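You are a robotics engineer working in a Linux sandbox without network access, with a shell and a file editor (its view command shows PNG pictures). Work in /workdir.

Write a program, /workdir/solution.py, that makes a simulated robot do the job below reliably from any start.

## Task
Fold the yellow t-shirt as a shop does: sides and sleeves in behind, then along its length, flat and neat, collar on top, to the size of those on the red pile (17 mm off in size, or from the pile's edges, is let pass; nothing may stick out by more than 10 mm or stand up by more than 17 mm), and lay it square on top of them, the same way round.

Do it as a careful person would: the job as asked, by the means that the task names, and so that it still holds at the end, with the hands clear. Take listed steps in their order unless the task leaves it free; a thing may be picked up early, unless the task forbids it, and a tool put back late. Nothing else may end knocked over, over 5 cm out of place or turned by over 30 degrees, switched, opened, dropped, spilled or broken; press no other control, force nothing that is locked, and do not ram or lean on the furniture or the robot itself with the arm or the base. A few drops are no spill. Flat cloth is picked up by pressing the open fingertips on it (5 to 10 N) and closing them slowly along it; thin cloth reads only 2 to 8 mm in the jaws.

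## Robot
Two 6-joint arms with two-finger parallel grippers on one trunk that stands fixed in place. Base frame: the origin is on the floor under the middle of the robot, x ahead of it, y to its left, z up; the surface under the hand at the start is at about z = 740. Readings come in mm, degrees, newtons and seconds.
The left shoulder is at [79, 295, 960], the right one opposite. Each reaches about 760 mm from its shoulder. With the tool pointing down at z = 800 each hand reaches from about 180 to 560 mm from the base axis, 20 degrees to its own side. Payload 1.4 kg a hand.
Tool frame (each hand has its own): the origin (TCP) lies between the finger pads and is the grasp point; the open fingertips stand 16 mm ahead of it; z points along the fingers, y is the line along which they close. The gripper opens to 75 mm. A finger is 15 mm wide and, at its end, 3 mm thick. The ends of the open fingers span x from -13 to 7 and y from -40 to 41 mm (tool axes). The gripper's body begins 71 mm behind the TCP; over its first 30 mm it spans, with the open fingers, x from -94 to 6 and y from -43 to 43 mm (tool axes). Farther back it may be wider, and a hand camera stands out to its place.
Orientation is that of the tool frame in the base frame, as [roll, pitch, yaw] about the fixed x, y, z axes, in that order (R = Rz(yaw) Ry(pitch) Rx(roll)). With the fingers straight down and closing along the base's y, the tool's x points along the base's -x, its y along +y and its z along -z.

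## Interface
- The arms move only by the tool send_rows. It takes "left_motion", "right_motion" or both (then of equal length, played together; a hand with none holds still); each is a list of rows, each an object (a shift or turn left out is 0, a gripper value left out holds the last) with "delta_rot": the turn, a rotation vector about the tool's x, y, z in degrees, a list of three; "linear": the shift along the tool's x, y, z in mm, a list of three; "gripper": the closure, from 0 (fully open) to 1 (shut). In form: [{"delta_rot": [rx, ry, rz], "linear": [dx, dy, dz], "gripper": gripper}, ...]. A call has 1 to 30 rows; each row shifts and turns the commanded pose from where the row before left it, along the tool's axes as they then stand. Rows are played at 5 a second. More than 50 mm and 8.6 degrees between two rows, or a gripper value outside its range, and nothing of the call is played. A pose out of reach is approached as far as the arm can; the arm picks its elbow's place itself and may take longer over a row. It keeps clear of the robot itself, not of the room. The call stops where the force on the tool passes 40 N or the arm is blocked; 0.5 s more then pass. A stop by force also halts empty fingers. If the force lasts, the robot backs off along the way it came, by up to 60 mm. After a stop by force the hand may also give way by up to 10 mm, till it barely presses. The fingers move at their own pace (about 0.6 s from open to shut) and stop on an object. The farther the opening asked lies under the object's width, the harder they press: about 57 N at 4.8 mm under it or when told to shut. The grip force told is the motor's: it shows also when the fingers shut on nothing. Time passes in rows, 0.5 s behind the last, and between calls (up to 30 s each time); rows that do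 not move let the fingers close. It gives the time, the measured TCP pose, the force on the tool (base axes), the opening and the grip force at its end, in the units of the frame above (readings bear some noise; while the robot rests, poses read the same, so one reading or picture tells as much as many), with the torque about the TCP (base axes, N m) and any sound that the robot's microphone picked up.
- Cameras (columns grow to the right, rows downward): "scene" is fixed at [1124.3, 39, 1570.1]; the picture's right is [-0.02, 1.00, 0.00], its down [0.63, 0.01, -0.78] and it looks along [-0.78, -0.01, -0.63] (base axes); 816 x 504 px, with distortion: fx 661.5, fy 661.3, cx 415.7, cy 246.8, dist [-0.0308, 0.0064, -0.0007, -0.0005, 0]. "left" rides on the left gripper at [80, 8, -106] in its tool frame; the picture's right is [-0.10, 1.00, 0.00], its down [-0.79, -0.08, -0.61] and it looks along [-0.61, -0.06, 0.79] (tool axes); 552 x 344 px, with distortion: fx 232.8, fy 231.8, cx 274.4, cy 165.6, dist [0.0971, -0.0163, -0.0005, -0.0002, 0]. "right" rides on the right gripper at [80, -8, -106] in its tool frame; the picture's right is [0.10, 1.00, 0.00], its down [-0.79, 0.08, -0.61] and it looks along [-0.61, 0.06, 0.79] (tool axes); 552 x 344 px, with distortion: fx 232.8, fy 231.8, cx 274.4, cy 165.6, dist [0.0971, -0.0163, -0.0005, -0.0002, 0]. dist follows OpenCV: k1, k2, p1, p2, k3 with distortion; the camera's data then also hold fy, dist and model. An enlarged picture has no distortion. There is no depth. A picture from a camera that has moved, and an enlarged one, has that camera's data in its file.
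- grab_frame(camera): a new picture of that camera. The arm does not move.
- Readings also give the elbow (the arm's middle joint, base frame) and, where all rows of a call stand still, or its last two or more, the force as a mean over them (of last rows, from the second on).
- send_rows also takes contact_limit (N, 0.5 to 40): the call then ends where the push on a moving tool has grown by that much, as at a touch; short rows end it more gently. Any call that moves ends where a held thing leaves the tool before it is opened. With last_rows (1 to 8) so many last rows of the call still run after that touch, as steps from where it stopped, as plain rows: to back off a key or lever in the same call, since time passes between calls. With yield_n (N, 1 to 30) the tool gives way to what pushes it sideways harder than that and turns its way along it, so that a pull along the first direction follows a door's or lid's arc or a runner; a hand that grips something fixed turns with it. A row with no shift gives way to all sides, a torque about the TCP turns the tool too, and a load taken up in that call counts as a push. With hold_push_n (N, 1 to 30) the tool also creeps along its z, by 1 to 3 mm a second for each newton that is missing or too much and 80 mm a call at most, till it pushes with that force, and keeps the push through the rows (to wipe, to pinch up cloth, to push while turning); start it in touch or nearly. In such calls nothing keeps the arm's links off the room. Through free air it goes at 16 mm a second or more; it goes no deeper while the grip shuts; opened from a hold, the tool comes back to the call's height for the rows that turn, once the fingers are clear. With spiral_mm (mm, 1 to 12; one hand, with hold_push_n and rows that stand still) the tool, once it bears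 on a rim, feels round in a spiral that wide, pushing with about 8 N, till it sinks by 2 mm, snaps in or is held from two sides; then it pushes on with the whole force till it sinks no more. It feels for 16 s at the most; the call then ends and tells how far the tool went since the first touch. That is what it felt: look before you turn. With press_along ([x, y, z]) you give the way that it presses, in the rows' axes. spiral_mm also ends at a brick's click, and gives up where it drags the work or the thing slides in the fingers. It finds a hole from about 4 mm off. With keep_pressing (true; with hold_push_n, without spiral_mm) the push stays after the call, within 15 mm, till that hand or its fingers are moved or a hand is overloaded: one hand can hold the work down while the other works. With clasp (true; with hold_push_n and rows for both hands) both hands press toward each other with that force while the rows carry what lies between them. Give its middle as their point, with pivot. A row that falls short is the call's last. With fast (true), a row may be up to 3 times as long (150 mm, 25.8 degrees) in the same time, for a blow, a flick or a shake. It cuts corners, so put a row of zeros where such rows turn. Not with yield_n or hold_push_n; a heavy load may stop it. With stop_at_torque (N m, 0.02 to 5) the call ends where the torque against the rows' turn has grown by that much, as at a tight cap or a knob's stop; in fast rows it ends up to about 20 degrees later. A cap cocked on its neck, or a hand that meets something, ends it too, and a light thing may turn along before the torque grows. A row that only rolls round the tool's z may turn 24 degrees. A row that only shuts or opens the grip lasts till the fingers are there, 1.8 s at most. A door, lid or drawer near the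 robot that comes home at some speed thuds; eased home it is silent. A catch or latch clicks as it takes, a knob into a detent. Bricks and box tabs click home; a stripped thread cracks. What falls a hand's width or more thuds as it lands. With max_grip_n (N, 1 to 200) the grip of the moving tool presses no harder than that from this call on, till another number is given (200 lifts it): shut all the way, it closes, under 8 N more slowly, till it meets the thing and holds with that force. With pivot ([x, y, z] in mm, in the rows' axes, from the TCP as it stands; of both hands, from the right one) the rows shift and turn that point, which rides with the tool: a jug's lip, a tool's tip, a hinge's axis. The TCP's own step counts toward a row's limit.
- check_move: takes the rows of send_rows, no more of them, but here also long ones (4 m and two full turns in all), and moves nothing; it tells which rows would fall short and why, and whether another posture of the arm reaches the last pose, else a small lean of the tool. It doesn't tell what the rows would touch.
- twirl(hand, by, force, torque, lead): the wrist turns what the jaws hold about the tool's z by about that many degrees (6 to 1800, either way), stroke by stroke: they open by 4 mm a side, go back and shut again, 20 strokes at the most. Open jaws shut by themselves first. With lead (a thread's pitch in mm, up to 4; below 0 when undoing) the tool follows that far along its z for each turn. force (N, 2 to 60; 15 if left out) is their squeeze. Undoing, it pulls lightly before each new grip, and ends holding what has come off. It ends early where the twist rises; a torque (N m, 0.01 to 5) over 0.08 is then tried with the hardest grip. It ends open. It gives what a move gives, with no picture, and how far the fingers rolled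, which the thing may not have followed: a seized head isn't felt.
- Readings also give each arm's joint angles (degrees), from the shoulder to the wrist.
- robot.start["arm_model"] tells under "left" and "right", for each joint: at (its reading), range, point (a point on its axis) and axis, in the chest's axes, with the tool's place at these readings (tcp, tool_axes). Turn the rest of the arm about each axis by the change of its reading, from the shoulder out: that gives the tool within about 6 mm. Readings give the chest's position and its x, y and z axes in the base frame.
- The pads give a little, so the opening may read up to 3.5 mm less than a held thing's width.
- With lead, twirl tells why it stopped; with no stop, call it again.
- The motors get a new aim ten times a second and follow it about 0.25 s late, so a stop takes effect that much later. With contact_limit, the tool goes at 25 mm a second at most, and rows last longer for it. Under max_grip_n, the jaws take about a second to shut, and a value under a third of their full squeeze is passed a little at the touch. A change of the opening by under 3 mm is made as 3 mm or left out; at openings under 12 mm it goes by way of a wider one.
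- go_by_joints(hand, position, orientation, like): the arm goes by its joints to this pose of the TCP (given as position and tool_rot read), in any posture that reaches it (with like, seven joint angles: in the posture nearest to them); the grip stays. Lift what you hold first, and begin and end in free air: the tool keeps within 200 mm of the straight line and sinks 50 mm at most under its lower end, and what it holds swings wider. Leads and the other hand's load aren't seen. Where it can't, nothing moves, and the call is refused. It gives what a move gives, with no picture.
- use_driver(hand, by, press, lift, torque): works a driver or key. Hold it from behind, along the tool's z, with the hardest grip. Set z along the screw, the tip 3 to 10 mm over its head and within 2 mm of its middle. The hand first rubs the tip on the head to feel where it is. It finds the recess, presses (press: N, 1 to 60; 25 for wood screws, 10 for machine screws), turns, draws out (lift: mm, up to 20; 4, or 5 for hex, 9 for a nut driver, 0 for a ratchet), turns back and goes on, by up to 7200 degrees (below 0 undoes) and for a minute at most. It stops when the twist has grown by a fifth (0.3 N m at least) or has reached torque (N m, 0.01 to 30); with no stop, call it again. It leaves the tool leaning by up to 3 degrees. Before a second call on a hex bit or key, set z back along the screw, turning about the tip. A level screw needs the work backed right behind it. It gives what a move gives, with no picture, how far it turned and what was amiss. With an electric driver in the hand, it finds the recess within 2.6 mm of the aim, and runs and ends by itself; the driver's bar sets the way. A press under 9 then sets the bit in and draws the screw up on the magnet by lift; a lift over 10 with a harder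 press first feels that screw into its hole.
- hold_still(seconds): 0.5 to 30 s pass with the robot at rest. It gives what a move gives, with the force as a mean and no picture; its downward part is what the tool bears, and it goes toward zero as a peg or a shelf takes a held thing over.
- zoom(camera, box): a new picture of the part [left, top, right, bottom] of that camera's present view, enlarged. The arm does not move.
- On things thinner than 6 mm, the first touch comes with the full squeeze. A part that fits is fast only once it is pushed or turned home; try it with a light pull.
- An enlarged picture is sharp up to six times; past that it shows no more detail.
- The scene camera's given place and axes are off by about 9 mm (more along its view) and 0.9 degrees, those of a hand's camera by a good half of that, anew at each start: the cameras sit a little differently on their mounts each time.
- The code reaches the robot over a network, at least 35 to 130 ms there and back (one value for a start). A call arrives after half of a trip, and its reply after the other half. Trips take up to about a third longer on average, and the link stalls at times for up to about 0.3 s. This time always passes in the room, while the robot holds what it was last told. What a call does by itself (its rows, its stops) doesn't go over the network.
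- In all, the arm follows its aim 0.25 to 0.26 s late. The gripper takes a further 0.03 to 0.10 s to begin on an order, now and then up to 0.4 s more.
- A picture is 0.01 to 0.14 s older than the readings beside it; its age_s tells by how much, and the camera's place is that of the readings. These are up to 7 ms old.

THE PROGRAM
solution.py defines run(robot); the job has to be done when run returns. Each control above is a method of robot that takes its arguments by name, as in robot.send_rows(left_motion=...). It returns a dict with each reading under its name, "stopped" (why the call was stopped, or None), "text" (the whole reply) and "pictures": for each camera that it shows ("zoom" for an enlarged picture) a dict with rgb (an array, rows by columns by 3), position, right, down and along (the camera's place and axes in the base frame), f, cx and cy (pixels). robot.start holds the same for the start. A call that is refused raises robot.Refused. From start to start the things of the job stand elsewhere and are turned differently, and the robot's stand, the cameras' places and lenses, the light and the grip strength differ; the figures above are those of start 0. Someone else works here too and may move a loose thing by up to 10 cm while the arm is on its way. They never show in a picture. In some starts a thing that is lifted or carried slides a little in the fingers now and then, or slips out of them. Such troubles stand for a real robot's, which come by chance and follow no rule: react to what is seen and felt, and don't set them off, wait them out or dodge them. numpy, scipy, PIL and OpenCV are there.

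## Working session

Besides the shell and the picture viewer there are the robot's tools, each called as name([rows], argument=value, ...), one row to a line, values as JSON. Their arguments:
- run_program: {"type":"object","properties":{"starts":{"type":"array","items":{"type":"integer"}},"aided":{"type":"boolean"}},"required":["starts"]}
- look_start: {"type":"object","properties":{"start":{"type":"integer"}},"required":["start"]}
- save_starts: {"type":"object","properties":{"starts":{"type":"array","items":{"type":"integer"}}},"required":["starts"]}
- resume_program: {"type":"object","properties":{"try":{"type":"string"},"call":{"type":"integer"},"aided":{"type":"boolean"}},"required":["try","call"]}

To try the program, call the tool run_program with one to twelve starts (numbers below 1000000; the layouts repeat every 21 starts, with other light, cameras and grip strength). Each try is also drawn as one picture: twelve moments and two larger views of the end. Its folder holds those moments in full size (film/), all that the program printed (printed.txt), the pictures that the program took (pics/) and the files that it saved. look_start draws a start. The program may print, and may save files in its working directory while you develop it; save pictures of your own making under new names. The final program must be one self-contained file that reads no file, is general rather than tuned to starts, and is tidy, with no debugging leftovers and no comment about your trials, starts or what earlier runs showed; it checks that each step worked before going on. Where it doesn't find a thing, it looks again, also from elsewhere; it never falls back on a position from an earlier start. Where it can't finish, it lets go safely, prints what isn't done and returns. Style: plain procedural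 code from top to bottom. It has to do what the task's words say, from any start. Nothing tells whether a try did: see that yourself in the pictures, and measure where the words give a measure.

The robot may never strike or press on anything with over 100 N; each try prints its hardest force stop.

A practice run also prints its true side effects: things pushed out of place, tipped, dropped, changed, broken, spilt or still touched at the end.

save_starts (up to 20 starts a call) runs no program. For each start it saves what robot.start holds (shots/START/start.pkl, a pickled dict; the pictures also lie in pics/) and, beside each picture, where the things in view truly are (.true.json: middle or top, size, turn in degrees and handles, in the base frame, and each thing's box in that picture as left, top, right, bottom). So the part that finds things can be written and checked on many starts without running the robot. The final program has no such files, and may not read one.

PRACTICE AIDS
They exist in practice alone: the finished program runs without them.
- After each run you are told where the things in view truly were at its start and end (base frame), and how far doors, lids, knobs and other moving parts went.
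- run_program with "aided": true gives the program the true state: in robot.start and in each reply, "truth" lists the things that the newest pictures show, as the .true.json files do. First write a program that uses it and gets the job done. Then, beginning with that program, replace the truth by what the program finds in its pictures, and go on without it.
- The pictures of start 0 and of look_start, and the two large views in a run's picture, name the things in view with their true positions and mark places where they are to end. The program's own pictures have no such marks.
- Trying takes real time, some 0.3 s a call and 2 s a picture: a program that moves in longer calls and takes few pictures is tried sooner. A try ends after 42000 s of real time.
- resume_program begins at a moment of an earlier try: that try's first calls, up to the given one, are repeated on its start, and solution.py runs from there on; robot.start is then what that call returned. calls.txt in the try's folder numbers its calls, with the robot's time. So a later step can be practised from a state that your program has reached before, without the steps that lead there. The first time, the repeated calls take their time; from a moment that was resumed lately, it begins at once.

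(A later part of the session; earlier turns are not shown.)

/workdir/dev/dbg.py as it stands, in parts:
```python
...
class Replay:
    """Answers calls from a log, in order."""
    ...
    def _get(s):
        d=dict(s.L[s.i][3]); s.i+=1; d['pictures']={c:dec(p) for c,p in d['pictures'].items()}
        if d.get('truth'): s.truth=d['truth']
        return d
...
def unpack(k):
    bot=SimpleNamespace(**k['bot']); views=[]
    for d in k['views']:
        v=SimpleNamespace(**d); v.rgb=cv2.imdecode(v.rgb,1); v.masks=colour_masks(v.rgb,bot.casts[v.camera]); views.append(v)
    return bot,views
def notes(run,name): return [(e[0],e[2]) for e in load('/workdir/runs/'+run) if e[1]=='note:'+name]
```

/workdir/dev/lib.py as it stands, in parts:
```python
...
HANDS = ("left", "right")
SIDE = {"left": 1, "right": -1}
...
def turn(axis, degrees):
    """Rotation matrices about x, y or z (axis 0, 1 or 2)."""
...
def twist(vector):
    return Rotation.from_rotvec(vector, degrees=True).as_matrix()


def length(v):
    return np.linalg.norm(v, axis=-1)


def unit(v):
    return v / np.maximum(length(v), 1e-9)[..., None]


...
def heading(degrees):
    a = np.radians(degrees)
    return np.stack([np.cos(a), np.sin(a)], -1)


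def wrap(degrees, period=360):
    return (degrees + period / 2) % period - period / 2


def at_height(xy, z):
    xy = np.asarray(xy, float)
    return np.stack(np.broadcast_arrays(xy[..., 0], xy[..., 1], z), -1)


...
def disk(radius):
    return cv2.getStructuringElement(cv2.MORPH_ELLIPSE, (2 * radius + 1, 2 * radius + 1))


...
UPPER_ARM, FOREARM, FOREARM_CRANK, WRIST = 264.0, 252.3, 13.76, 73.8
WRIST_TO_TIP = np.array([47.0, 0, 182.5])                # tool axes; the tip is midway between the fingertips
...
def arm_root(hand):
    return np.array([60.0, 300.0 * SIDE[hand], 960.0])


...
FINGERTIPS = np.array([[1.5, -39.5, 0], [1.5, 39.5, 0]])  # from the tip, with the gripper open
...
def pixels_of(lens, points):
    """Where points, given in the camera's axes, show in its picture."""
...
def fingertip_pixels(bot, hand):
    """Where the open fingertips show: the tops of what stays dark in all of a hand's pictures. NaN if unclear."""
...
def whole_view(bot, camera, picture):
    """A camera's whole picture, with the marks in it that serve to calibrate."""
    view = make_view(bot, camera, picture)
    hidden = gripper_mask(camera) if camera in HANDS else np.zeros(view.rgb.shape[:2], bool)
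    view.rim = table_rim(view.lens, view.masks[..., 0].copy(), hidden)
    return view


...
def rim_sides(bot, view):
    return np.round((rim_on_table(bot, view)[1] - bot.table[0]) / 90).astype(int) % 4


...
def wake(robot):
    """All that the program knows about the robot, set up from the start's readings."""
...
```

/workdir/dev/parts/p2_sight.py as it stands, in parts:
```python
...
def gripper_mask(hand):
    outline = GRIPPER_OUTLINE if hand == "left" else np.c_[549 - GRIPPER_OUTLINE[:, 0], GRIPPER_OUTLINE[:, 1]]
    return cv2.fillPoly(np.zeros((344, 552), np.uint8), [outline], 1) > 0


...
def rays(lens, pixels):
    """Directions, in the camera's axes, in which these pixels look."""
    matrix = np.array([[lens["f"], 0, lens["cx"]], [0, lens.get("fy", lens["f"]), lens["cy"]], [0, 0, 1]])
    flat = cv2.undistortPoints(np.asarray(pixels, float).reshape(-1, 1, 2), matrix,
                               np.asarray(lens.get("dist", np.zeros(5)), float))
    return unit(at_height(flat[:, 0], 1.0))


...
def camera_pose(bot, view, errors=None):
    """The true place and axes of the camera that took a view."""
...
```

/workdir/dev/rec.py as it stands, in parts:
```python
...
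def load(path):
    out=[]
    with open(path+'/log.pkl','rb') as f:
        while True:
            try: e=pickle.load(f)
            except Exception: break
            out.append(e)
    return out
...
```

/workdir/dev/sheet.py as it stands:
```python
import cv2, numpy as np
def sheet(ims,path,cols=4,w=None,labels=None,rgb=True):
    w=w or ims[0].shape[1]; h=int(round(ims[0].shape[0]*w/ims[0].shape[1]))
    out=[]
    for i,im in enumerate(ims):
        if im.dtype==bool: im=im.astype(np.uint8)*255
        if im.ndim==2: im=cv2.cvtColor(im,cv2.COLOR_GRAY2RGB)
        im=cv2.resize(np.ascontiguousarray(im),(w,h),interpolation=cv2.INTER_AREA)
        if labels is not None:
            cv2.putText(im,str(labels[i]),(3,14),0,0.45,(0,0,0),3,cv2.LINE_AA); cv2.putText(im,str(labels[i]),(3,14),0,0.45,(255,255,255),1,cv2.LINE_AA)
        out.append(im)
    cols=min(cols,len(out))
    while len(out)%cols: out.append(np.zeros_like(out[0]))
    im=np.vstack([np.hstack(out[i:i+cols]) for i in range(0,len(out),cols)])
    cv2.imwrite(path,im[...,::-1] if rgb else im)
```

```bash
cd /workdir; cat > /tmp/a.py <<'E'
from dbg import *
for s in (0,1,3,4,5,11,13,16,17,19,20):
    n,k=notes(f'006_start{s}','heap')[0]
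    n,kp=notes(f'006_start{s}','pile')[0]
    if s==0: print(k['truth'])
    bot,views=unpack(k); _,pv=unpack(kp)
    print(s,'table',bot.table,round(bot.table_z,1))
    for h in HANDS: print('   ',h,np.round(bot.errors[h][:6],1),np.round(bot.errors[h][6:18],2).tolist(),np.round(bot.errors[h][18:],1))
    print('    scene',bot.errors['scene'])
E
dev/py /tmp/a.py; cat dev/cal0.py | head -150
```

```text
[{'name': 'yellow t-shirt', 'centre': [426.0, 78.0, 773.0], 'corners': [[492.0, -9.0, 748.0], [539.0, 125.0, 742.0], [317.0, 147.0, 746.0], [324.0, 51.0, 741.0]], 'top_z': 857.0, 'own_corners': [[365.0, 58.0, 741.0], [403.0, 64.0, 741.0], [486.0, 2.0, 741.0], [349.0, 131.0, 741.0]], 'lies_open': 0.22, 'neck': [521.0, 102.0, 741.0]}, {'name': 'folded red t-shirt', 'centre': [627.0, -184.0, 771.0], 'size': [189.0, 229.0, 21.0], 'yaw': -46.0, 'tilt': 0, 'foot_top_z': [761.0, 782.0]}, {'name': 'folded red t-shirt', 'centre': [625.0, -184.0, 750.0], 'size': [189.0, 229.0, 21.0], 'yaw': -48.0, 'tilt': 0, 'foot_top_z': [738.0, 762.0]}]
0 table [  44.1  935.1 1011.9 -145.   757.4] 739.4
    left [ 1.4 -0.7 -0.3  0.4  0.2 -1. ] [0.0, 0.06, 0.03, 0.28, 0.17, 0.2, 0.0, 0.09, 0.09, 0.0, 0.03, 0.19] [ 0.8  1.   2.4 -0.1 -0.5 -0.4]
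    right [-1.2 -0.2 -0.1  4.6 -0.4 -5.5] [0.0, 0.02, 0.03, 0.34, 0.19, 0.2, 0.0, 0.1, 0.1, 0.03, 0.07, 0.12] [ 6.2 -2.9  2.5 -0.  -0.  -0. ]
    scene [-2.8 -2.1  3.7 -0.   0.4  1.8]
1 table [  -1.5  972.1 1149.9 -201.5  560.5] 740.0
    left [ 1.  -0.4 -0.  -2.6 -1.2  2. ] [0.0, 0.07, 0.04, 0.31, 0.12, 0.2, 0.0, 0.09, 0.1, 0.04, 0.06, 0.15] [-2.4 -0.1 13.5 -0.2  0.2  0. ]
    right [-1.2  0.  -0.   2.4  0.9 -0.7] [0.0, 0.04, 0.04, 0.37, 0.12, 0.2, 0.0, 0.1, 0.1, 0.07, 0.08, 0.15] [ 3.1  5.1 -5.7 -0.4  0.1 -0.1]
    scene [ 0.2 -2.4  1.3 -0.1 -0.3  0.7]
3 table [ -44.3 1029.7 1338.1 -253.   370.3] 740.5
    left [-0.1 -0.8  0.1  0.8  0.9 -0.1] [0.0, 0.03, 0.04, 0.29, 0.21, 0.2, 0.0, 0.08, 0.1, 0.14, 0.1, 0.16] [-7.1 -4.  -5.4 -0.2  0.2  0.4]
    right [ 0.8 -0.3  0.3  0.   0.4  0.4] [0.0, 0.0, 0.04, 0.3, 0.17, 0.2, 0.0, 0.09, 0.11, 0.02, 0.05, 0.15] [ 0.2 -1.7  1.3 -0.1  0.5  0.4]
    scene [ 4.1 -3.4 -2.1 -0.1  0.2 -0.1]
4 table [  -0.3 1046.5 1279.1 -264.1  466.4] 739.2
    left [ 0.1 -0.6  0.2 -2.9 -0.5  0.8] [0.0, 0.04, 0.07, 0.17, 0.15, 0.2, 0.0, 0.09, 0.1, 0.04, 0.03, 0.18] [-8.1  2.4  9.5  0.   0.2  0. ]
    right [ 0.2 -0.4 -0.5 -1.6  1.8 -1.4] [0.0, 0.05, 0.04, 0.28, 0.18, 0.2, 0.0, 0.09, 0.09, -0.04, 0.09, 0.16] [-0.4  3.5 -0.1  0.3 -0.1  0.1]
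    scene [ 1.  -1.7  0.3 -0.5 -0.2  0.1]
5 table [  -0.8  984.4 1010.3 -211.   705.5] 740.1
    left [ 0.9 -0.6 -0.3 -2.8 -0.1  1.4] [0.0, 0.06, 0.03, 0.27, 0.16, 0.2, 0.0, 0.09, 0.09, 0.05, 0.05, 0.13] [ 4.4  4.7 -1.8 -0.5  0.1  0. ]
    right [-1.7 -0.1 -0.6 -0.1 -2.9  0.1] [0.0, 0.05, 0.02, 0.24, 0.23, 0.2, 0.0, 0.1, 0.09, 0.06, 0.14, 0.15] [ 0.6 -0.6 -0.7 -0.1 -0.5 -0.4]
    scene [ 0.2 -0.  -0.2 -0.1  0.   0.2]
11 table [  44.3  990.  1055.7 -204.9  707.4] 740.3
    left [ 0.5 -0.3 -0.1 -0.4 -0.4  1.1] [0.0, 0.03, 0.04, 0.32, 0.18, 0.2, 0.0, 0.09, 0.1, 0.07, 0.02, 0.14] [ 5.7  3.9 -4.6  0.2 -0.2 -0.3]
    right [ 0.1 -0.4 -0.1  1.4  1.4  1.1] [0.0, 0.03, 0.04, 0.31, 0.14, 0.2, 0.0, 0.09, 0.1, 0.01, 0.06, 0.17] [ 8.   7.8 -3.4  0.1 -0.4 -0.3]
    scene [-0.2 -0.2  0.3  0.1 -0.  -0.1]
13 table [  45.8 1249.5 -252.6  471.6 1031.8] 739.7
    left [-0.4 -0.7 -0.   2.2  1.1 -0.5] [0.0, 0.04, 0.06, 0.29, 0.22, 0.2, 0.0, 0.09, 0.1, 0.1, 0.13, 0.17] [ 3.4 -1.5 -2.8  0.5  0.1  0.1]
    right [ 0.4 -0.8  0.4 -1.3 -1.2 -1.2] [0.0, 0.02, 0.07, 0.3, 0.13, 0.2, 0.0, 0.08, 0.11, 0.05, 0.05, 0.15] [ 2.9  1.8 -3.9 -0.1  0.4  0.2]
    scene [-3.6  2.4 -0.4 -0.4 -0.9 -0.8]
16 table [ -45.7  514.  1046.2 1258.8 -264.7] 739.8
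    left [ 0.6 -0.8 -0.2 -3.3  0.7 -1.5] [0.0, 0.06, 0.04, 0.32, 0.25, 0.2, 0.0, 0.08, 0.09, 0.04, 0.13, 0.17] [ 2.4 -1.  -2.5 -0.  -0.2 -0.2]
    right [-0.1 -0.7 -0.3 -1.2  1.5  4.8] [0.0, 0.05, 0.03, 0.33, 0.19, 0.2, 0.0, 0.08, 0.09, 0.05, 0.1, 0.15] [-3.5 -0.7  1.7  0.  -0.2  0. ]
    scene [ 5.9  6.2 -3.9 -0.  -0.3 -0.1]
17 table [  45.5 1030.1 1205.4 -245.1  552.1] 739.8
    left [-0.2  0.1  0.1  4.   1.2  0.8] [0.0, 0.06, 0.04, 0.42, 0.2, 0.2, 0.0, 0.1, 0.1, 0.13, 0.09, 0.15] [-2.8  1.2  0.8 -0.3  0.1  0. ]
    right [ 0.4 -0.5  0.1  2.6 -1.2 -2.7] [0.0, 0.04, 0.05, 0.25, 0.2, 0.2, 0.0, 0.09, 0.1, 0.04, 0.11, 0.16] [-2.   0.2  6.7  0.6  0.1 -0. ]
    scene [-3.1 -3.3  2.3  0.6 -0.8 -0.4]
19 table [ -46.4 1027.7 1253.  -249.4  478.4] 739.7
    left [ 1.5 -0.8  0.2 -0.3  0.4  0.2] [0.0, 0.04, 0.07, 0.28, 0.16, 0.2, 0.0, 0.08, 0.1, 0.12, 0.1, 0.17] [ 0.1 -6.3 -2.7  0.1 -0.5 -0.1]
    right [-1.3 -0.2  0.4  3.5  1.8  2.6] [0.0, 0.04, 0.06, 0.44, 0.1, 0.2, 0.0, 0.1, 0.11, 0.13, -0.0, 0.17] [ 1.2  5.4  0.8 -0.6 -0.1  0.1]
    scene [-3.2  0.2  5.3  1.1 -0.   0.6]
20 table [  -1.1 1089.8 1014.7 -313.4  709.4] 740.6
    left [ 0.7 -0.8 -0.3 -3.  -0.4 -1.5] [0.0, 0.07, 0.04, 0.29, 0.19, 0.2, 0.0, 0.08, 0.09, 0.03, 0.09, 0.19] [ 2.5  3.5 -2.8  0.   0.2  0.1]
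    right [-1.7 -0.7  0.1 -1.1 -2.2  1.8] [0.0, 0.03, 0.05, 0.24, 0.15, 0.2, 0.0, 0.09, 0.1, 0.01, 0.1, 0.14] [-5.8  6.2 10.1  0.1  0.3  0.1]
    scene [ 2.5  0.8 -2.9 -0.6  0.2  0. ]
import sys; sys.path.insert(0,'/workdir/dev')
from rec import *; from sheet import *; from vis0 import *
from scipy.optimize import least_squares
np.set_printoptions(precision=2,suppress=True,linewidth=200)
def rim2(pic,cam,cast):
    px=table_rim(pic,cam,cast)
    g,y,r,l=classes(pic['rgb'],cast)
    if len(px)<5: return np.zeros((0,2))
    d=rays(pic,px); xy=(d[:,:2]/d[:,2:]*pic['f']).astype(np.float32)
    gy,gx=np.nonzero(cv2.erode(g.astype('u1'),disk(8))[::4,::4]); e=rays(pic,np.c_[gx,gy]*4)
    hull=cv2.convexHull(np.vstack([xy,(e[:,:2]/e[:,2:]*pic['f']).astype(np.float32)]))
    keep=np.array([cv2.pointPolygonTest(hull,(float(a),float(b)),True)<4 for a,b in xy])
    return px[keep]
def torques(hand,q):
    P,ax,tcp,R=chain(hand,q)
    M=[(1,1.4,(P[1]+P[2])/2),(2,0.95,(P[2]+P[3])/2),(3,0.46,(P[3]+P[4])/2+0.3*(P[4]-P[3])),(4,0.38,P[4]),(5,0.7,P[4]+R@[5,0,80])]
    return np.array([sum(ax[j]@np.cross((c-P[j])/1000,[0,0,-9.81*m]) for k,m,c in M if k>=j) for j in range(6)])
MOUNT={h:(np.array([80,8*SIDE[h],-106.]),None) for h in HANDS}
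def cam_pose(hand,q,tau,x,mount,dq=0):
    qq=q+x[:6]+x[6:12]*tau+x[12:18]*np.tanh(tau/0.05)+dq
    p,R=fk(hand,qq)
    return p+R@(mount[0]+x[18:21]),R@mount[1]@Rot.from_rotvec(x[21:24],degrees=True).as_matrix(),p,R
def edges(t):
    a=np.radians(t[0]); u=np.array([np.cos(a),np.sin(a),0]); v=np.array([-np.sin(a),np.cos(a),0]); z=np.array([0,0,t[5]])
    return [(u*t[1]+z,v),(u*(t[1]+t[2])+z,-v),(v*t[3]+z,-u),(v*(t[3]+t[4])+z,u)]
def main(run,verbose=True):
    L=load('/workdir/runs/'+run); V=[]
    for n,name,k,d in L:
        if 'time_s' in d: last=d
        if n<43 or n>60:
            for c,p in d['pictures'].items(): V.append(dict(n=n,cam=c,pic=dec(p),r=last))
    cast={c:cast_of([v['pic']['rgb'] for v in V if v['cam']==c]) for c in ('left','right','scene')}
    mount={}
    for h in HANDS:
        ms=[(rpy(v['r'][h+'_tool_rot']).T@(v['pic']['position']-v['r'][h+'_position']),rpy(v['r'][h+'_tool_rot']).T@given(v['pic'])[1]) for v in V if v['cam']==h]
        mount[h]=(np.mean([m[0] for m in ms],0),Rot.from_matrix([m[1] for m in ms]).mean().as_matrix())
        print(h,'mount',mount[h][0],np.std([m[0] for m in ms],0),np.std([Rot.from_matrix(mount[h][1].T@m[1]).as_rotvec(degrees=True) for m in ms],0),ms[0][0],Rot.from_matrix(mount[h][1]).as_rotvec(degrees=True))
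        mount[h]=ms[0]
    sift=cv2.SIFT_create(1200,contrastThreshold=0.02)
    for v in V:
        v['px']=rim2(v['pic'],v['cam'],cast[v['cam']]); v['d']=rays(v['pic'],v['px']) if len(v['px']) else np.zeros((0,3))
        if v['cam']!='scene':
            h=v['cam']; C,A=given(v['pic']); R=A@mount[h][1].T
            v['q']=ik(h,C-R@mount[h][0],R)[0]; v['tau']=torques(h,v['q'])
            g,y,r,l=classes(v['pic']['rgb'],cast[h])
            kp,v['des']=sift.detectAndCompute(cv2.cvtColor(v['pic']['rgb'],cv2.COLOR_RGB2GRAY),(~grip_mask(h)&~g&~(y&(v['n']>43))).astype('u1'))
            v['kp']=rays(v['pic'],[k.pt for k in kp]) if kp else np.zeros((0,3))
    M=[]; bf=cv2.BFMatcher()
    for i,a in enumerate(V):
        for j,b in enumerate(V[:i]):
            if 'kp' in a and 'kp' in b and len(a['kp'])>5 and len(b['kp'])>5:
                m=[(x.queryIdx,x.trainIdx) for x,y in bf.knnMatch(a['des'],b['des'],k=2) if x.distance<0.65*y.distance]
                if len(m)>=8: m=np.array(m)[:30]; M.append((i,j,a['kp'][m[:,0]],b['kp'][m[:,1]]))
    print('pairs',len(M),sum(len(m[2]) for m in M))
    W=[]
    for v in V:
        C,A=given(v['pic']); d=v['d']@A.T; W.append((C+d*((740-C[2])/d[:,2:]))[d[:,2]<-0.3,:2])
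    W=np.vstack(W); best=None
    for a in range(-70,71):
        s=W@[np.cos(np.radians(a)),np.sin(np.radians(a))]; hh=ndi.gaussian_filter1d(np.histogram(s,100,(0,500))[0].astype(float),2)
        if best is None or hh.max()>best[0]: best=(hh.max(),a,hh.argmax()*5+2.5)
    a=best[1]; s=W@[-np.sin(np.radians(a)),np.cos(np.radians(a))]; s0=W@[np.cos(np.radians(a)),np.sin(np.radians(a))]-best[2]
    t0=np.array([a,best[2],740,np.median(s[(s0>80)&(s0<600)&(s<0)]),1700,740])
    sig=np.r_[[1,1,1,2,2,2],[0.001,.1,.1,.5,.5,.5],[0.001,.3,.3,.3,.3,.3],[3,3,3],[.4,.4,.4]]
    S=np.r_[sig,sig,[6,6,6,.6,.6,.6],[10,100,100,100,300,2],[1]]; X0=np.r_[np.zeros(54),t0,0]
    def poses(X):
        out=[]
        for v in V:
            if v['cam']=='scene':
                C,A=given(v['pic']); out.append((C+X[48:51],A@Rot.from_rotvec(X[51:54],degrees=True).as_matrix()))
            else: out.append(cam_pose(v['cam'],v['q'],v['tau'],X[:24] if v['cam']=='left' else X[24:48],mount[v['cam']]))
        return out
    def res(X,split=False):
        Ps=poses(X); E=edges(X[54:60]); R=[]
        for v,P in zip(V,Ps):
            N=np.array([np.cross(p-P[0],u) for p,u in E]); N/=np.linalg.norm(N,axis=1,keepdims=True)
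            r=v['d']@(P[1].T@N.T)*v['pic']['f']+X[60]; R.append(r[np.arange(len(r)),np.abs(r).argmin(1)])
        Q=[]
        for i,j,a,b in M:
            t=Ps[i][0]-Ps[j][0]; a=a@Ps[i][1].T; b=b@Ps[j][1].T; n=np.cross(t,a); n2=np.cross(t,b)
            Q.append((n*b).sum(1)/np.sqrt((n*n).sum(1)+(n2*n2).sum(1))*233)
        if split: return R,Q
        return np.concatenate(R+Q)
    X=X0.copy()
    for c in (15,10,6,4,2,1.5,1,1,1):
        r=res(X); J=np.stack([(res(X+np.eye(len(X))[k]*S[k]*1e-4)-r)/1e-4 for k in range(len(X))],1)
        w=1/(1+(r/c)**2)**2/max(c,1)**2; w[np.abs(J).max(1)>1000]=0
        Hh=J.T@(J*w[:,None])+np.eye(len(X))
        X-=S*np.linalg.solve(Hh,J.T@(w*r)+(X-X0)/S)
    R,Q=res(X,True); sd=S*np.sqrt(np.diag(np.linalg.inv(Hh)))
    print('med res edges',np.median(np.abs(np.concatenate(R))),'epi',np.median(np.abs(np.concatenate(Q))))
    for k,h in enumerate(HANDS):
        x=X[24*k:24*k+24]; print(h,'off',x[:6],'sag',x[6:12],'play',x[12:18],'mount',x[18:])
    print('sd',sd[:24]); print('scene',X[48:54],'table',X[54:],sd[54:])
    if verbose:
      for v,P,r in zip(V,poses(X),R):
        if v['cam']!='scene':
            p,Rr=fk(v['cam'],v['q']); print(v['n'],v['cam'],v['q'].round(),'tcp err',P[2]-p,Rot.from_matrix(P[3]@Rr.T).as_rotvec(degrees=True),'res %.2f'%np.median(np.abs(r)),len(r))
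    pickle.dump((V,poses(X),X,cast,L[0][3]['truth'],mount),open(f'/tmp/cal_{run}.pkl','wb'))
if __name__=='__main__':
    for i,r in enumerate(sys.argv[1:]): main(r,i==0)
```

```bash
cd /workdir; cat > /tmp/a.py <<'E'
from dbg import *
def box(t):
    a,b,c=t['size']; P=np.array([[x*a/2,y*b/2,z*c/2] for x in(-1,1) for y in(-1,1) for z in (-1,1)])
    return P@turn(2,t['yaw']).T+t['centre']
ims=[]
for s in (0,1,3,4,5,11,13,16,17,19,20):
    n,k=notes(f'006_start{s}','heap')[0]
    n,kp=notes(f'006_start{s}','pile')[0]
    bot,views=unpack(k); _,pv=unpack(kp)
    tr=load(f'/workdir/runs/006_start{s}')[0][3]['truth']+kp['truth']+k['truth']
    reds={t['centre'][2]:t for t in tr if 'red' in t['name']}
    B=[box(t) for t in reds.values()]; c0=B[0].mean(0)
    print(s,c0,len(B))
    for v in pv+views:
        m=cv2.morphologyEx(v.masks[...,2],cv2.MORPH_OPEN,disk(1))
        cs=cv2.findContours(m,cv2.RETR_EXTERNAL,cv2.CHAIN_APPROX_NONE)[0]
        if not cs: continue
        c=max(cs,key=cv2.contourArea)[:,0]
        H,W=m.shape; hid=np.pad(np.zeros((H-6,W-6),bool),3,constant_values=True)
        if v.camera in HANDS: hid|=ndimage.binary_dilation(gripper_mask(v.camera),iterations=3)
        ok=~hid[c[:,1],c[:,0]]
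        if ok.mean()<0.85 or len(c)<200: continue
        d=rays(v.lens,c[ok][::3]); d=d[:,:2]/d[:,2:]*v.lens['f']
        C,A=camera_pose(bot,v)
        def res(x):
            out=[]
            for b in B:
                p=((b-c0)*[1+x[3],1+x[3],1]@turn(2,x[2]).T+c0+[x[0],x[1],0]-C)@A; h=cv2.convexHull((p[:,:2]/p[:,2:]*v.lens['f']).astype('f4'))
                out.append([cv2.pointPolygonTest(h,tuple(q),True) for q in d.tolist()])
            return np.max(out,0)
        r=least_squares(lambda x:res(x-10),np.full(4,10.),diff_step=[1e-2,1e-2,1e-2,1e-4],loss='soft_l1',x_scale=[1,1,.3,.005])
        print('   ',v.camera,'cam',C.round(),'off',r.x[:3]-10,'scale %.3f'%(r.x[3]-9),'res %.2f'%np.median(np.abs(r.fun)))
E
dev/py /tmp/a.py
```

```text
0 [ 627. -184.  771.] 2
    left cam [ 423.  302. 1282.] off [ 920.1 1104.4 -336.9] scale 6.444 res 12.69
    right cam [ 235. -310. 1132.] off [-4.8 -1.8 -1.3] scale 0.878 res 2.66
    left cam [ 355.  492. 1181.] off [ 287.2 1744.6  -77.4] scale 8.360 res 16.87
    left cam [ 426.  240. 1322.] off [-14.6 -17.5  -0.3] scale 0.844 res 0.91
    left cam [ 427.  239. 1323.] off [-13.5 -17.5   1.9] scale 0.847 res 0.81
    left cam [ 427.  240. 1323.] off [-15.  -17.2   0.6] scale 0.849 res 0.87
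    left cam [ 423.  300. 1282.] off [ 405.9 2418.9 -340.5] scale 14.306 res 14.52
    left cam [ 355.  495. 1183.] off [ 170.2 1777.   -72. ] scale 8.504 res 22.62
    left cam [ 428.  239. 1319.] off [-15.1 -17.    1.1] scale 0.849 res 0.87
    left cam [ 425.  303. 1280.] off [ 433.1 2020.1 -335.2] scale 11.963 res 13.96
1 [ 493. -376.  771.] 2
    right cam [ 114. -179. 1139.] off [ -1.6 -17.2  -1.2] scale 0.864 res 2.65
    right cam [ 290. -321. 1335.] off [-23.3 -10.4  -2.5] scale 0.876 res 1.22
    left cam [ 304.  230. 1220.] off [-20.   -9.1  -1. ] scale 0.795 res 0.68
    right cam [ 348. -412. 1355.] off [-24.4 -11.   -2.2] scale 0.885 res 0.92
    right cam [ 113. -178. 1142.] off [ -6.9 -15.5  -1.6] scale 0.859 res 3.10
    right cam [ 290. -321. 1336.] off [-21.8 -11.7  -2.2] scale 0.872 res 1.11
    left cam [ 222.  124. 1174.] off [-20.7  -9.5   1.1] scale 0.795 res 1.47
3 [ 268. -499.  771.] 2
    left cam [ 238.  306. 1136.] off [-0.8 -5.2  1.5] scale 0.723 res 1.50
    right cam [ 320. -257. 1182.] off [-6.   7.3  1.1] scale 0.869 res 1.31
    right cam [ 134. -570. 1263.] off [-6.1  6.7 -0.3] scale 0.873 res 1.61
    right cam [ 274. -463. 1275.] off [-3.4  6.6  0.5] scale 0.893 res 1.33
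    right cam [ 319. -256. 1183.] off [-6.2  7.6  1.5] scale 0.872 res 1.02
    left cam [ 411.  208. 1062.] off [-9.1 -2.5 -0.4] scale 0.731 res 1.03
4 [ 441. -298.  771.] 2
    left cam [ 432.  403. 1275.] off [1387.7  840.6 -191.2] scale 6.478 res 3.06
    right cam [ 308. -242. 1286.] off [-1.7 -6.6  0.1] scale 0.882 res 1.16
    scene cam [1223.  202. 1537.] off [ 0.3 -7.8  0. ] scale 0.824 res 1.69
    left cam [ 183.  145. 1201.] off [ -3.9 -10.7  -0.2] scale 0.820 res 1.35
    right cam [ 337. -295. 1314.] off [-2.2 -8.  -0.5] scale 0.887 res 0.83
    left cam [ 388.  282. 1244.] off [  3.7 -14.3   3.2] scale 0.845 res 1.14
    scene cam [1223.  202. 1537.] off [-0.3 -8.3 -0.3] scale 0.821 res 1.74
    left cam [ 435.  404. 1273.] off [1555.1  812.5 -191.1] scale 7.932 res 2.71
    scene cam [1223.  202. 1537.] off [-0.5 -8.5 -0.8] scale 0.820 res 1.55
    scene cam [1223.  202. 1537.] off [-0.2 -8.4 -0.5] scale 0.822 res 1.66
5 [ 522. -508.  771.] 2
    left cam [ 431.  239. 1330.] off [1450.4  546.7 -146.8] scale 6.801 res 7.10
    right cam [ 121. -183. 1136.] off [-4.2 -5.9 -0.2] scale 0.792 res 1.38
    left cam [ 155.  186. 1164.] off [-20.7 -34.7  -6.5] scale 0.761 res 3.28
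    right cam [ 343. -578. 1256.] off [-10.8  -5.3  -0.7] scale 0.873 res 1.18
    right cam [ 116. -184. 1134.] off [-6.5 -6.6 -2.3] scale 0.795 res 1.33
    left cam [ 449.  358. 1303.] off [1211.9  699.3  -85.2] scale 7.677 res 8.70
    left cam [ 218.  137. 1185.] off [-11.4 -23.9 -14.9] scale 0.727 res 2.64
    left cam [ 169.  153. 1213.] off [-23.8 -21.4  -7.7] scale 0.695 res 2.36
    left cam [ 381.  294. 1245.] off [  8.  -42.3   8.3] scale 0.824 res 2.69
11 [ 720. -101.  771.] 2
    right cam [ 372. -334. 1049.] off [-15.4 -10.9  -1.9] scale 0.832 res 2.47
    left cam [ 471.  410. 1234.] off [ -90.6 1727.9  -67.2] scale 8.566 res 13.42
    right cam [ 166. -196. 1199.] off [-356.7 -400.7  -36.1] scale 2.098 res 21.06
    left cam [ 423.  244. 1330.] off [ -7.  -12.3   1.2] scale 0.841 res 1.13
    right cam [ 417. -251. 1321.] off [-13.5 -10.7  -0.9] scale 0.866 res 1.33
    left cam [ 435.  110. 1210.] off [ -9.3 -13.7   0.8] scale 0.855 res 1.21
    right cam [ 617. -201. 1104.] off [-14.2 -12.9  -1.5] scale 0.889 res 1.84
    right cam [ 375. -333. 1041.] off [-11.5  -8.5  -1.1] scale 0.853 res 2.19
    left cam [ 470.  410. 1234.] off [ 268.  1567.8  -71.1] scale 8.194 res 11.62
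    right cam [ 169. -197. 1197.] off [-374.3 -363.1  -24.5] scale 1.690 res 12.57
    left cam [ 308.  235. 1378.] off [1164.6  795.3 -313.6] scale 7.365 res 7.28
    left cam [ 427.  243. 1327.] off [ -7.9 -13.   -1.2] scale 0.836 res 1.28
13 [ 116. -514.  771.] 2
    right cam [ 215. -635. 1169.] off [-2.2  5.1 -0. ] scale 0.878 res 1.71
    right cam [ 118. -504. 1135.] off [-1.8  5.3 -0.1] scale 0.895 res 1.78
    right cam [ 211. -636. 1170.] off [-1.4  4.1 -0.3] scale 0.880 res 1.81
    right cam [ 121. -503. 1136.] off [-2.2  6.1 -0.4] scale 0.894 res 1.82
16 [543.  71. 771.] 2
    right cam [ 498. -183. 1223.] off [ 1.9 -4.3 -2.6] scale 0.848 res 1.41
    left cam [ 241.  535. 1353.] off [ 688.2 1548.5  -64.3] scale 9.019 res 9.66
    scene cam [  50.  684. 1374.] off [-3.1 -2.2 -0.3] scale 0.882 res 1.54
    left cam [ 501.  231. 1282.] off [ 1.6 -1.6  0.5] scale 0.894 res 1.12
    right cam [ 441. -118. 1200.] off [1417.4 -211.3  175.8] scale 7.669 res 23.53
    left cam [ 428.  218. 1257.] off [ 1.1 -2.7  0.8] scale 0.893 res 1.00
    scene cam [  50.  684. 1374.] off [-3.  -2.5  0.1] scale 0.883 res 1.63
    right cam [ 210. -197. 1153.] off [ 216.3 -429.7   13.1] scale 2.610 res 7.46
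    right cam [ 498. -183. 1222.] off [ 0.9 -4.3 -1.1] scale 0.849 res 1.29
    left cam [ 240.  535. 1355.] off [ 774.1 1437.7  -78.5] scale 8.714 res 12.70
    scene cam [  50.  684. 1374.] off [-2.5 -2.4  0.5] scale 0.881 res 1.72
    left cam [ 295.  322. 1338.] off [1123.3   25.9 -154.9] scale 6.523 res 7.85
    right cam [ 177. -150. 1209.] off [21.4  6.7 -0.5] scale 0.870 res 1.73
    scene cam [  50.  684. 1374.] off [-3.3 -2.   0.1] scale 0.885 res 1.53
17 [646.  93. 771.] 2
    right cam [ 315. -266. 1241.] off [-24.5   1.   -2.3] scale 0.791 res 1.86
    left cam [ 385.  481. 1315.] off [ 798.9 1269.8   58.3] scale 7.057 res 8.62
    right cam [ 497. -177. 1220.] off [-18.7  -1.3   2. ] scale 0.859 res 1.78
    left cam [ 307.  237. 1289.] off [-16.3   0.2   2. ] scale 0.858 res 1.11
    left cam [ 388.  183. 1252.] off [-16.4   0.7   2.2] scale 0.867 res 1.17
    right cam [ 502. -179. 1216.] off [-20.    1.2   4.4] scale 0.860 res 1.64
    left cam [ 385.  488. 1319.] off [ 988.  1182.3   47.5] scale 7.072 res 11.03
    right cam [ 496. -177. 1218.] off [-17.9  -2.    0.8] scale 0.859 res 1.78
    left cam [ 309.  236. 1290.] off [-16.3  -0.5   2.2] scale 0.858 res 1.17
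19 [ 209. -594.  771.] 2
    scene cam [ 858. -263. 1347.] off [-30.4   0.3  -1. ] scale 0.863 res 2.25
    right cam [ 330. -590. 1275.] off [-32.2  -1.9   0.2] scale 0.892 res 1.01
    scene cam [ 858. -263. 1347.] off [-30.    1.   -1.1] scale 0.867 res 2.39
    scene cam [ 858. -263. 1347.] off [-29.8   1.3  -1. ] scale 0.867 res 2.12
    scene cam [ 858. -263. 1347.] off [-29.9  -0.2  -0.4] scale 0.862 res 2.20
20 [ 469. -533.  771.] 2
    right cam [ 414. -182. 1148.] off [-9.  -8.2  1.1] scale 0.847 res 1.63
    scene cam [ 903. -122. 1441.] off [-8.5 -7.3  0.2] scale 0.845 res 1.43
    right cam [ 429. -409. 1267.] off [-10.6  -5.4  -1. ] scale 0.884 res 1.04
    scene cam [ 903. -122. 1441.] off [-8.5 -7.2  0.4] scale 0.844 res 1.54
    right cam [ 429. -411. 1268.] off [-11.   -5.6  -1.2] scale 0.884 res 0.92
    scene cam [ 903. -122. 1441.] off [-8.5 -7.2  0.3] scale 0.844 res 1.53
    scene cam [ 903. -122. 1441.] off [-8.5 -7.   0.5] scale 0.843 res 1.44
```

```bash
cd /workdir; cat > dev/cal1.py <<'E'
from dbg import *
import lib,pickle
def gather(run):
    R=Replay(run); bot=wake(R)
    for i in range(1,len(R.L)):
        name,k=R.L[i][1],R.L[i][2]; R.i=i; d=R._get()
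        if 'time_s' in d and 'left_position' in d: bot.reply=d
        if name=='grab_frame':
            v=whole_view(bot,k['camera'],d['pictures'][k['camera']]); v.n=i
            if k['camera']!='scene': bot.views.append(v)
    bot.fingertips={h:fingertip_pixels(bot,h) for h in HANDS}
    k=notes(run,'heap')[0][1]; kp=notes(run,'pile')[0][1]
    for a in('errors','table','table_z'): setattr(bot,a,k['bot'][a])
    bot.truth=R.L[0][3]['truth']+kp['truth']+k['truth']
    bot.robot=None; bot.reply=None; bot.lookouts=None
    return bot
if __name__=='__main__':
  for s in (0,1,3,4,5,11,13,16,17,19,20):
    bot=gather(f'006_start{s}'); pickle.dump(bot,open(f'/tmp/bot{s}.pkl','wb')); print(s,len(bot.views))
E
dev/py dev/cal1.py; cat > /tmp/b.py <<'E'
from dbg import *
import pickle
ims=[]
def box(t):
    a,b,c=t['size']; P=np.array([[x*a/2,y*b/2,z*c/2] for z in (-1,1) for x,y in((-1,-1),(1,-1),(1,1),(-1,1)) ])
    return P@turn(2,t['yaw']).T+t['centre']
for s,tg in ((13,[118,-504,1135]),(16,[501,231,1282]),(4,[308,-242,1286]),(19,[330,-590,1275])):
    bot=pickle.load(open(f'/tmp/bot{s}.pkl','rb'))
    v=min(bot.views,key=lambda v:length(camera_pose(bot,v)[0]-tg)); C,A=camera_pose(bot,v)
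    im=cv2.resize(v.rgb,None,fx=4,fy=4,interpolation=cv2.INTER_CUBIC)
    for t in bot.truth:
        if 'red' in t['name']:
            p=((pixels_of(v.lens,(box(t)-C)@A)+.5)*4).astype(np.int32); cv2.polylines(im,[p[:4],p[4:]],True,(255,255,255),1)
    c=p.mean(0).astype(int); im=np.pad(im,((400,400),(400,400),(0,0)))[c[1]:c[1]+800,c[0]:c[0]+800]; ims.append(im)
sheet(ims,'/workdir/view/a.png',2,700)
E
dev/py /tmp/b.py
```

```text
0 43
1 43
3 43
4 43
5 43
11 43
13 47
16 43
17 43
19 43
20 43
```

View /workdir/view/a.png

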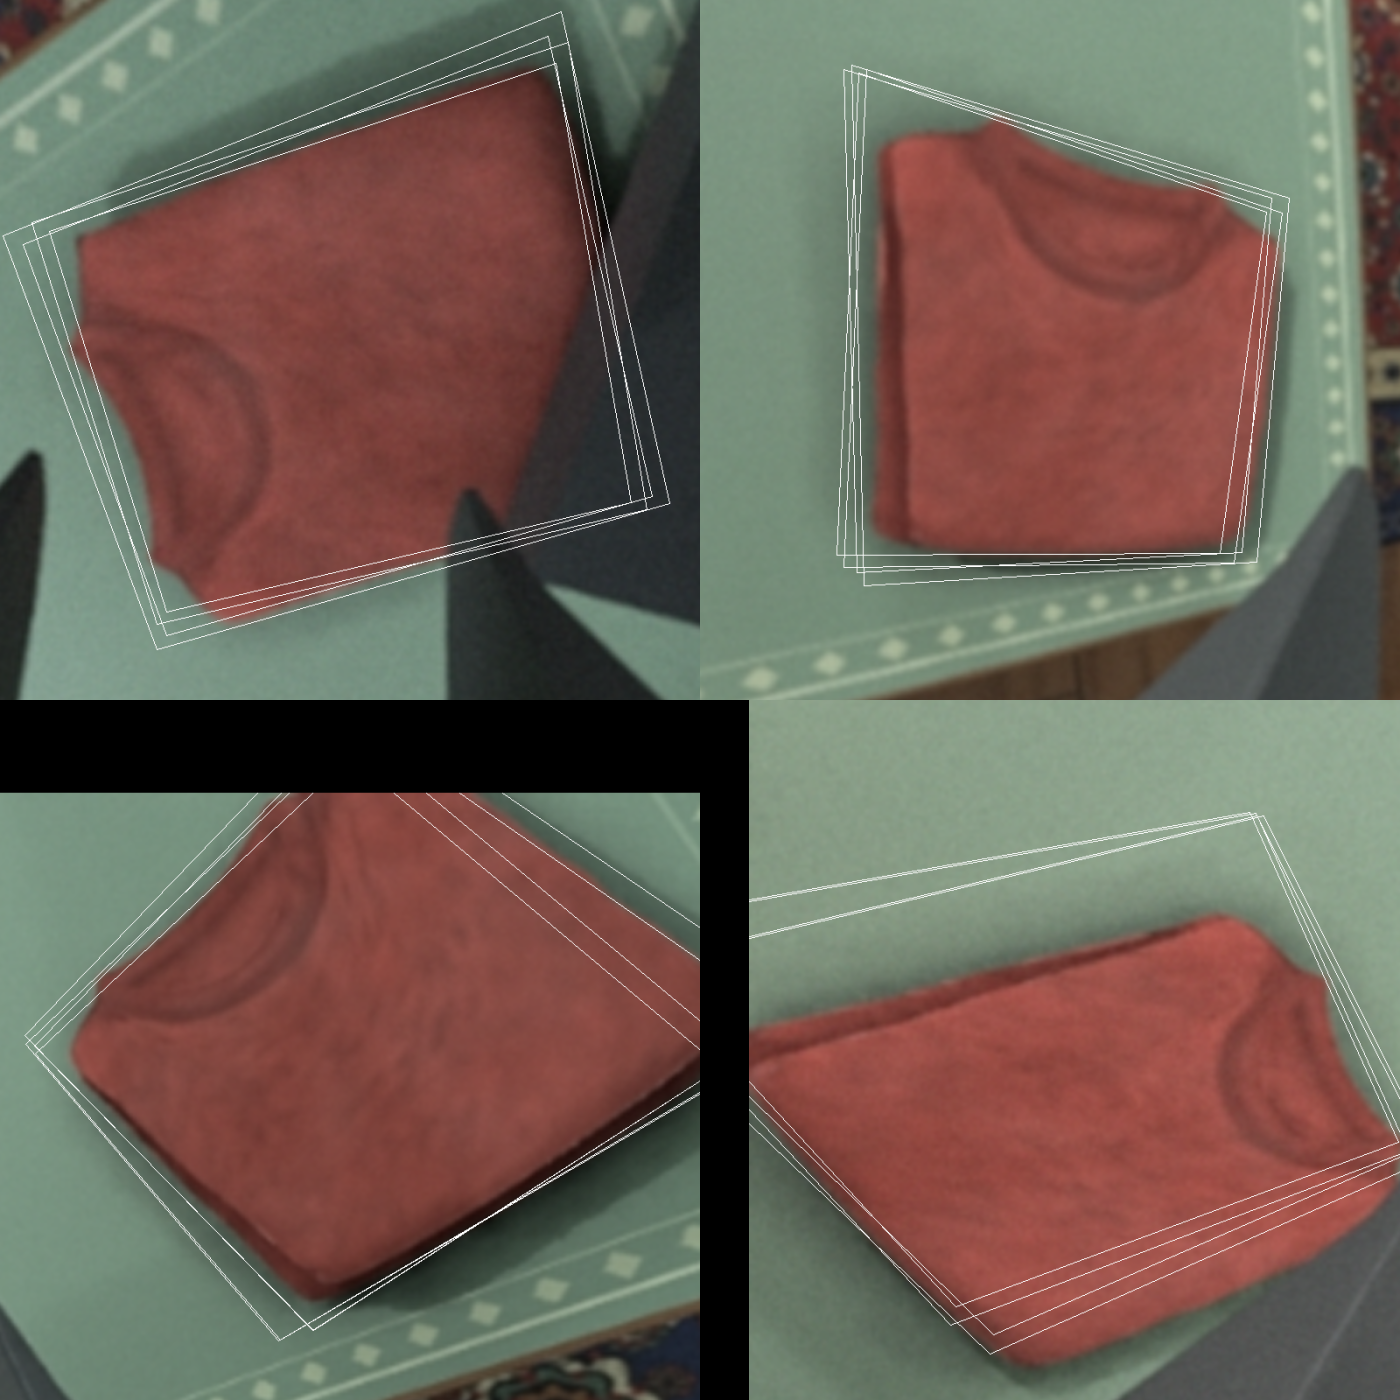

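```bash
cd /workdir; cat > dev/cal2.py <<'E'
from dbg import *
import lib,pickle
def fk(hand,q,e):
    s=SIDE[hand]; q=q.T
    plane=twist(e['tilt'])@turn(2,-s*q[0])
    sh=arm_root(hand)+e['root']+(20+e['len'][0])*plane[...,0]
    el=sh+(UPPER_ARM+e['len'][1])*(plane@turn(1,q[1]))[...,2]
    kn=el+(FOREARM+e['len'][2])*(plane@turn(1,q[1]+q[2]-FOREARM_CRANK))[...,2]
    pit=plane@turn(1,q[1]+q[2]+q[3]); wr=kn+(WRIST+e['len'][3])*pit[...,2]
    tool=pit@turn(0,-s*(q[4]-90))@turn(2,-s*q[5])
    return wr+tool@(WRIST_TO_TIP+e['tool']),tool@twist(e['trot'])
BASE=dict(off=(0,[1,.7,.7,2.5,2,2.5]),sag=([0,.05,.05,.35,.2,.2],[1e-3,.04,.05,.15,.2,.1]),play=([0,.1,.1,.1,.1,.15],[1e-3]+[.1]*5),cs=(0,[3.5]*3),cr=(0,[.4]*3),
   tilt=(0,[1e-4]*3),root=(0,[1e-4]*3),len=(0,[1e-4]*4),tool=(0,[1e-4]*3),trot=(0,[1e-4]*3),gain=(0,[1e-6]*6),quad=(0,[1e-7]*6),dirn=(0,[1e-4]*6))
def fit(bot,extra,ret=False,extra_res=None):
    spec=dict(BASE,**extra); names=list(spec); sz=[len(spec[n][1]) for n in names]; cut=np.cumsum(sz)[:-1]; N=sum(sz)
    mu=np.concatenate([np.broadcast_to(spec[n][0],len(spec[n][1])) for n in names]); sd=np.concatenate([spec[n][1] for n in names])
    X0=np.r_[mu,mu,bot.table,740,0]; S=np.r_[sd,sd,20,[300]*4,1.5,extra.get('_b',.5)]
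    X=X0.copy(); D={}
    for i,h in enumerate(HANDS):
        X[i*N:i*N+24]=bot.errors[h]
        V=[v for v in bot.views if v.camera==h]
        q=np.array([v.q for v in V])
        D[h]=dict(V=V,q=q,tau=np.array([v.torques for v in V]),d=np.vstack([v.rim[:,0] for v in V]),side=np.concatenate([rim_sides(bot,v) for v in V]),
            ix=np.concatenate([np.full(len(v.rim),j) for j,v in enumerate(V)]),dirn=np.tanh(np.diff(q,axis=0,prepend=q[:1])/3))
    def pose(h,X):
        i=HANDS.index(h); e=dict(zip(names,np.split(X[i*N:i*N+N],cut))); d=D[h]; dq=d['q']-[0,15,80,60,90,0]
        tip,tool=fk(h,d['q']+e['off']+e['sag']*d['tau']+e['play']*np.tanh(d['tau']/.05)+e['gain']*dq+e['quad']*dq**2+e['dirn']*d['dirn'],e)
        pl,ax=bot.mounts[h]; return tip+tool@(pl+e['cs']),tool@ax@twist(e['cr']),e
    def res(X):
        out=[];ft=[];P={}
        for h in HANDS:
            C,A,e=pose(h,X); d=D[h]; t=X[2*N:]; o=t[0]+90*np.arange(4); P[h]=C,A
            n=unit(np.cross(at_height(heading(o)*t[1:5,None],t[5])-C[:,None],at_height(heading(o+90),0)))@A
            out.append((d['d']*n[d['ix'],d['side']]).sum(1)*232.8+t[6])
            pl,ax=bot.mounts[h]
            ft.append(np.nan_to_num(pixels_of(bot.lenses[h],(FINGERTIPS-pl-e['cs'])@ax@twist(e['cr']))-bot.fingertips[h]).ravel())
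        if extra_res: out.append(extra_res(P))
        return np.concatenate(out+ft)
    for it in range(6):
        r=res(X); J=np.stack([(res(X+np.eye(len(X))[k]*S[k]*1e-4)-r)/1e-4 if S[k]>2e-4 or S[k]>1e-5 and False else 0*r for k in range(len(X))],1)
        w=0.5/(1+r**2)**2; w[-8:]=1
        H=J.T@(J*w[:,None])+np.eye(len(X)); X=X-S*np.linalg.solve(H,J.T@(w*r)+(X-X0)/S)
    r=res(X); cost=0.5*(r[:-8]**2/(1+r[:-8]**2)).sum()+(r[-8:]**2).sum()+(((X-X0)/S)**2).sum()
    ev=cost+np.linalg.slogdet(H)[1]
    C=np.linalg.inv(H); 
    return X[2*N:],np.sqrt(np.diag(C))[2*N:]*S[2*N:],np.median(abs(r)),ev,{h:pose(h,X) for h in HANDS}
if __name__=='__main__':
  B={s:pickle.load(open(f'/tmp/bot{s}.pkl','rb')) for s in (0,1,3,4,5,11,13,16,17,19,20)}
  for name,ex in [('base',{}),('gain',dict(gain=(0,[.015]*6))),('dirn',dict(dirn=(0,[.2]*6))),('len',dict(len=(0,[3]*4))),('tool',dict(tool=(0,[4]*3))),('root',dict(root=(0,[4]*3),tilt=(0,[.5]*3))),('trot',dict(trot=(0,[2]*3)))]:
    R=[fit(b,ex) for b in B.values()]
    print(name,'ev',np.array([r[3] for r in R]).round(),'sum',sum(r[3] for r in R).round())
    print('   ang',np.array([wrap(r[0][0],45) for r in R]),'sd',np.mean([r[1][0] for r in R]).round(2),'med',np.mean([r[2] for r in R]).round(3),'bias',np.array([r[0][6] for r in R]))
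    print('   near',np.array([r[0][1:5].min() for r in R]),'sd',np.array([r[1][1+r[0][1:5].argmin()] for r in R]))
    if ex:
        for k in ex: print('   ',k,'mean',np.mean([r[4][h][2][k] for r in R for h in HANDS],0).round(3).tolist(),'sd',np.std([r[4][h][2][k] for r in R for h in HANDS],0).round(3).tolist())
E
time dev/py dev/cal2.py
```

```text
base ev [381. 323. 314. 300. 300. 315. 311. 310. 315. 299. 325.] sum 3493.0
   ang [-1.6 -1.8  0.7 -0.3 -0.9 -0.6  1.  -0.8  0.8 -1.3 -1.2] sd 0.21 med 0.326 bias [ 0.3  0.4  0.3 -0.   0.   0.4 -0.  -0.2 -0.1  0.6  0.3]
   near [-146.  -203.5 -251.6 -263.7 -211.1 -203.5 -252.2 -266.4 -244.  -247.1 -312.5] sd [1.7 1.3 1.1 1.  1.2 1.4 1.2 1.2 1.3 1.2 0.9]
gain ev [403. 358. 344. 333. 327. 345. 341. 341. 347. 332. 363.] sum 3835.0
   ang [-1.3 -1.5  0.7 -0.2 -0.7 -0.8  1.1 -0.8  0.9 -1.4 -1.1] sd 0.26 med 0.299 bias [ 0.1  0.5  0.4 -0.3 -0.1  0.4 -0.1 -0.1  0.   0.5  0.2]
   near [-145.5 -203.4 -251.6 -264.1 -211.6 -203.8 -252.8 -264.1 -242.4 -248.1 -313.2] sd [1.7 1.8 1.2 1.2 1.7 1.6 1.4 1.6 1.6 1.5 1.2]
    gain mean [0.001, 0.002, 0.001, 0.002, 0.001, -0.0] sd [0.004, 0.004, 0.003, 0.004, 0.004, 0.001]
dirn ev [395. 356. 340. 332. 318. 338. 333. 337. 336. 326. 355.] sum 3767.0
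   ang [-1.8 -1.7  0.8 -0.4 -0.8 -0.7  1.3 -0.9  1.  -1.3 -1.1] sd 0.22 med 0.275 bias [ 0.   0.3  0.3  0.   0.   0.3  0.  -0.2 -0.   0.9  0.3]
   near [-147.7 -203.6 -252.  -263.9 -211.2 -204.1 -253.1 -266.7 -242.8 -246.6 -312.9] sd [1.7 1.4 1.2 1.  1.4 1.5 1.4 1.3 1.3 1.2 0.9]
    dirn mean [-0.047, 0.015, 0.025, 0.003, -0.047, -0.032] sd [0.057, 0.041, 0.035, 0.035, 0.061, 0.07]
len ev [382. 324. 314. 307. 303. 318. 312. 313. 318. 300. 331.] sum 3523.0
   ang [-1.5 -1.6  1.  -0.2 -0.8 -0.4  1.2 -1.1  0.5 -1.2 -1.2] sd 0.27 med 0.304 bias [ 0.3  0.3  0.2 -0.  -0.   0.4 -0.1 -0.3  0.   0.7  0.3]
   near [-144.1 -202.1 -250.3 -263.6 -209.6 -202.7 -250.9 -265.2 -241.4 -245.2 -311.5] sd [1.8 1.6 1.3 1.2 1.6 1.7 1.5 1.5 1.6 1.5 1.4]
    len mean [-1.63, -0.243, -1.629, 0.106] sd [1.248, 1.346, 1.26, 1.011]
tool ev [387. 333. 319. 310. 308. 323. 320. 318. 325. 309. 335.] sum 3587.0
   ang [-1.2 -1.8  0.8 -0.3 -0.7 -0.3  1.  -0.7  0.9 -1.3 -1.1] sd 0.23 med 0.309 bias [ 0.3  0.3  0.2 -0.1  0.   0.5  0.  -0.3 -0.1  0.6  0.2]
   near [-143.1 -203.5 -250.6 -263.7 -211.  -202.1 -251.2 -266.  -243.2 -247.6 -312.2] sd [1.6 1.4 1.2 1.  1.3 1.4 1.3 1.3 1.4 1.3 0.9]
    tool mean [1.244, -0.511, -0.173] sd [1.156, 1.304, 1.186]
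root ev [349. 309. 303. 299. 291. 310. 304. 304. 311. 297. 321.] sum 3398.0
   ang [-1.1 -1.4  0.2 -0.1 -0.5 -0.3  1.  -0.5  0.8 -0.9 -0.7] sd 0.49 med 0.244 bias [ 0.1  0.2  0.2 -0.5 -0.1  0.4 -0.2  0.   0.1  0.3 -0. ]
   near [-150.  -206.7 -253.9 -265.4 -214.9 -205.1 -254.6 -265.7 -244.8 -249.3 -315.6] sd [3.2 3.2 3.2 3.1 3.2 3.2 3.2 3.2 3.2 3.2 3. ]
    root mean [-0.002, 0.001, -0.679] sd [1.748, 1.409, 1.049]
    tilt mean [-0.069, -0.688, -0.072] sd [0.201, 0.226, 0.136]
trot ev [391. 336. 325. 314. 310. 328. 323. 322. 327. 312. 341.] sum 3628.0
   ang [-1.5 -1.8  0.7 -0.3 -0.9 -0.6  1.  -0.8  0.8 -1.3 -1.2] sd 0.21 med 0.324 bias [ 0.3  0.3  0.3 -0.  -0.   0.5  0.  -0.2 -0.1  0.6  0.3]
   near [-145.9 -203.9 -251.6 -263.7 -211.4 -203.4 -252.1 -266.  -244.1 -247.5 -312.5] sd [1.7 1.3 1.1 1.  1.2 1.4 1.3 1.3 1.3 1.3 0.9]
    trot mean [0.063, -0.007, 0.064] sd [0.302, 0.316, 0.739]
real	0m16.306s
user	0m31.249s
sys	0m0.527s
```

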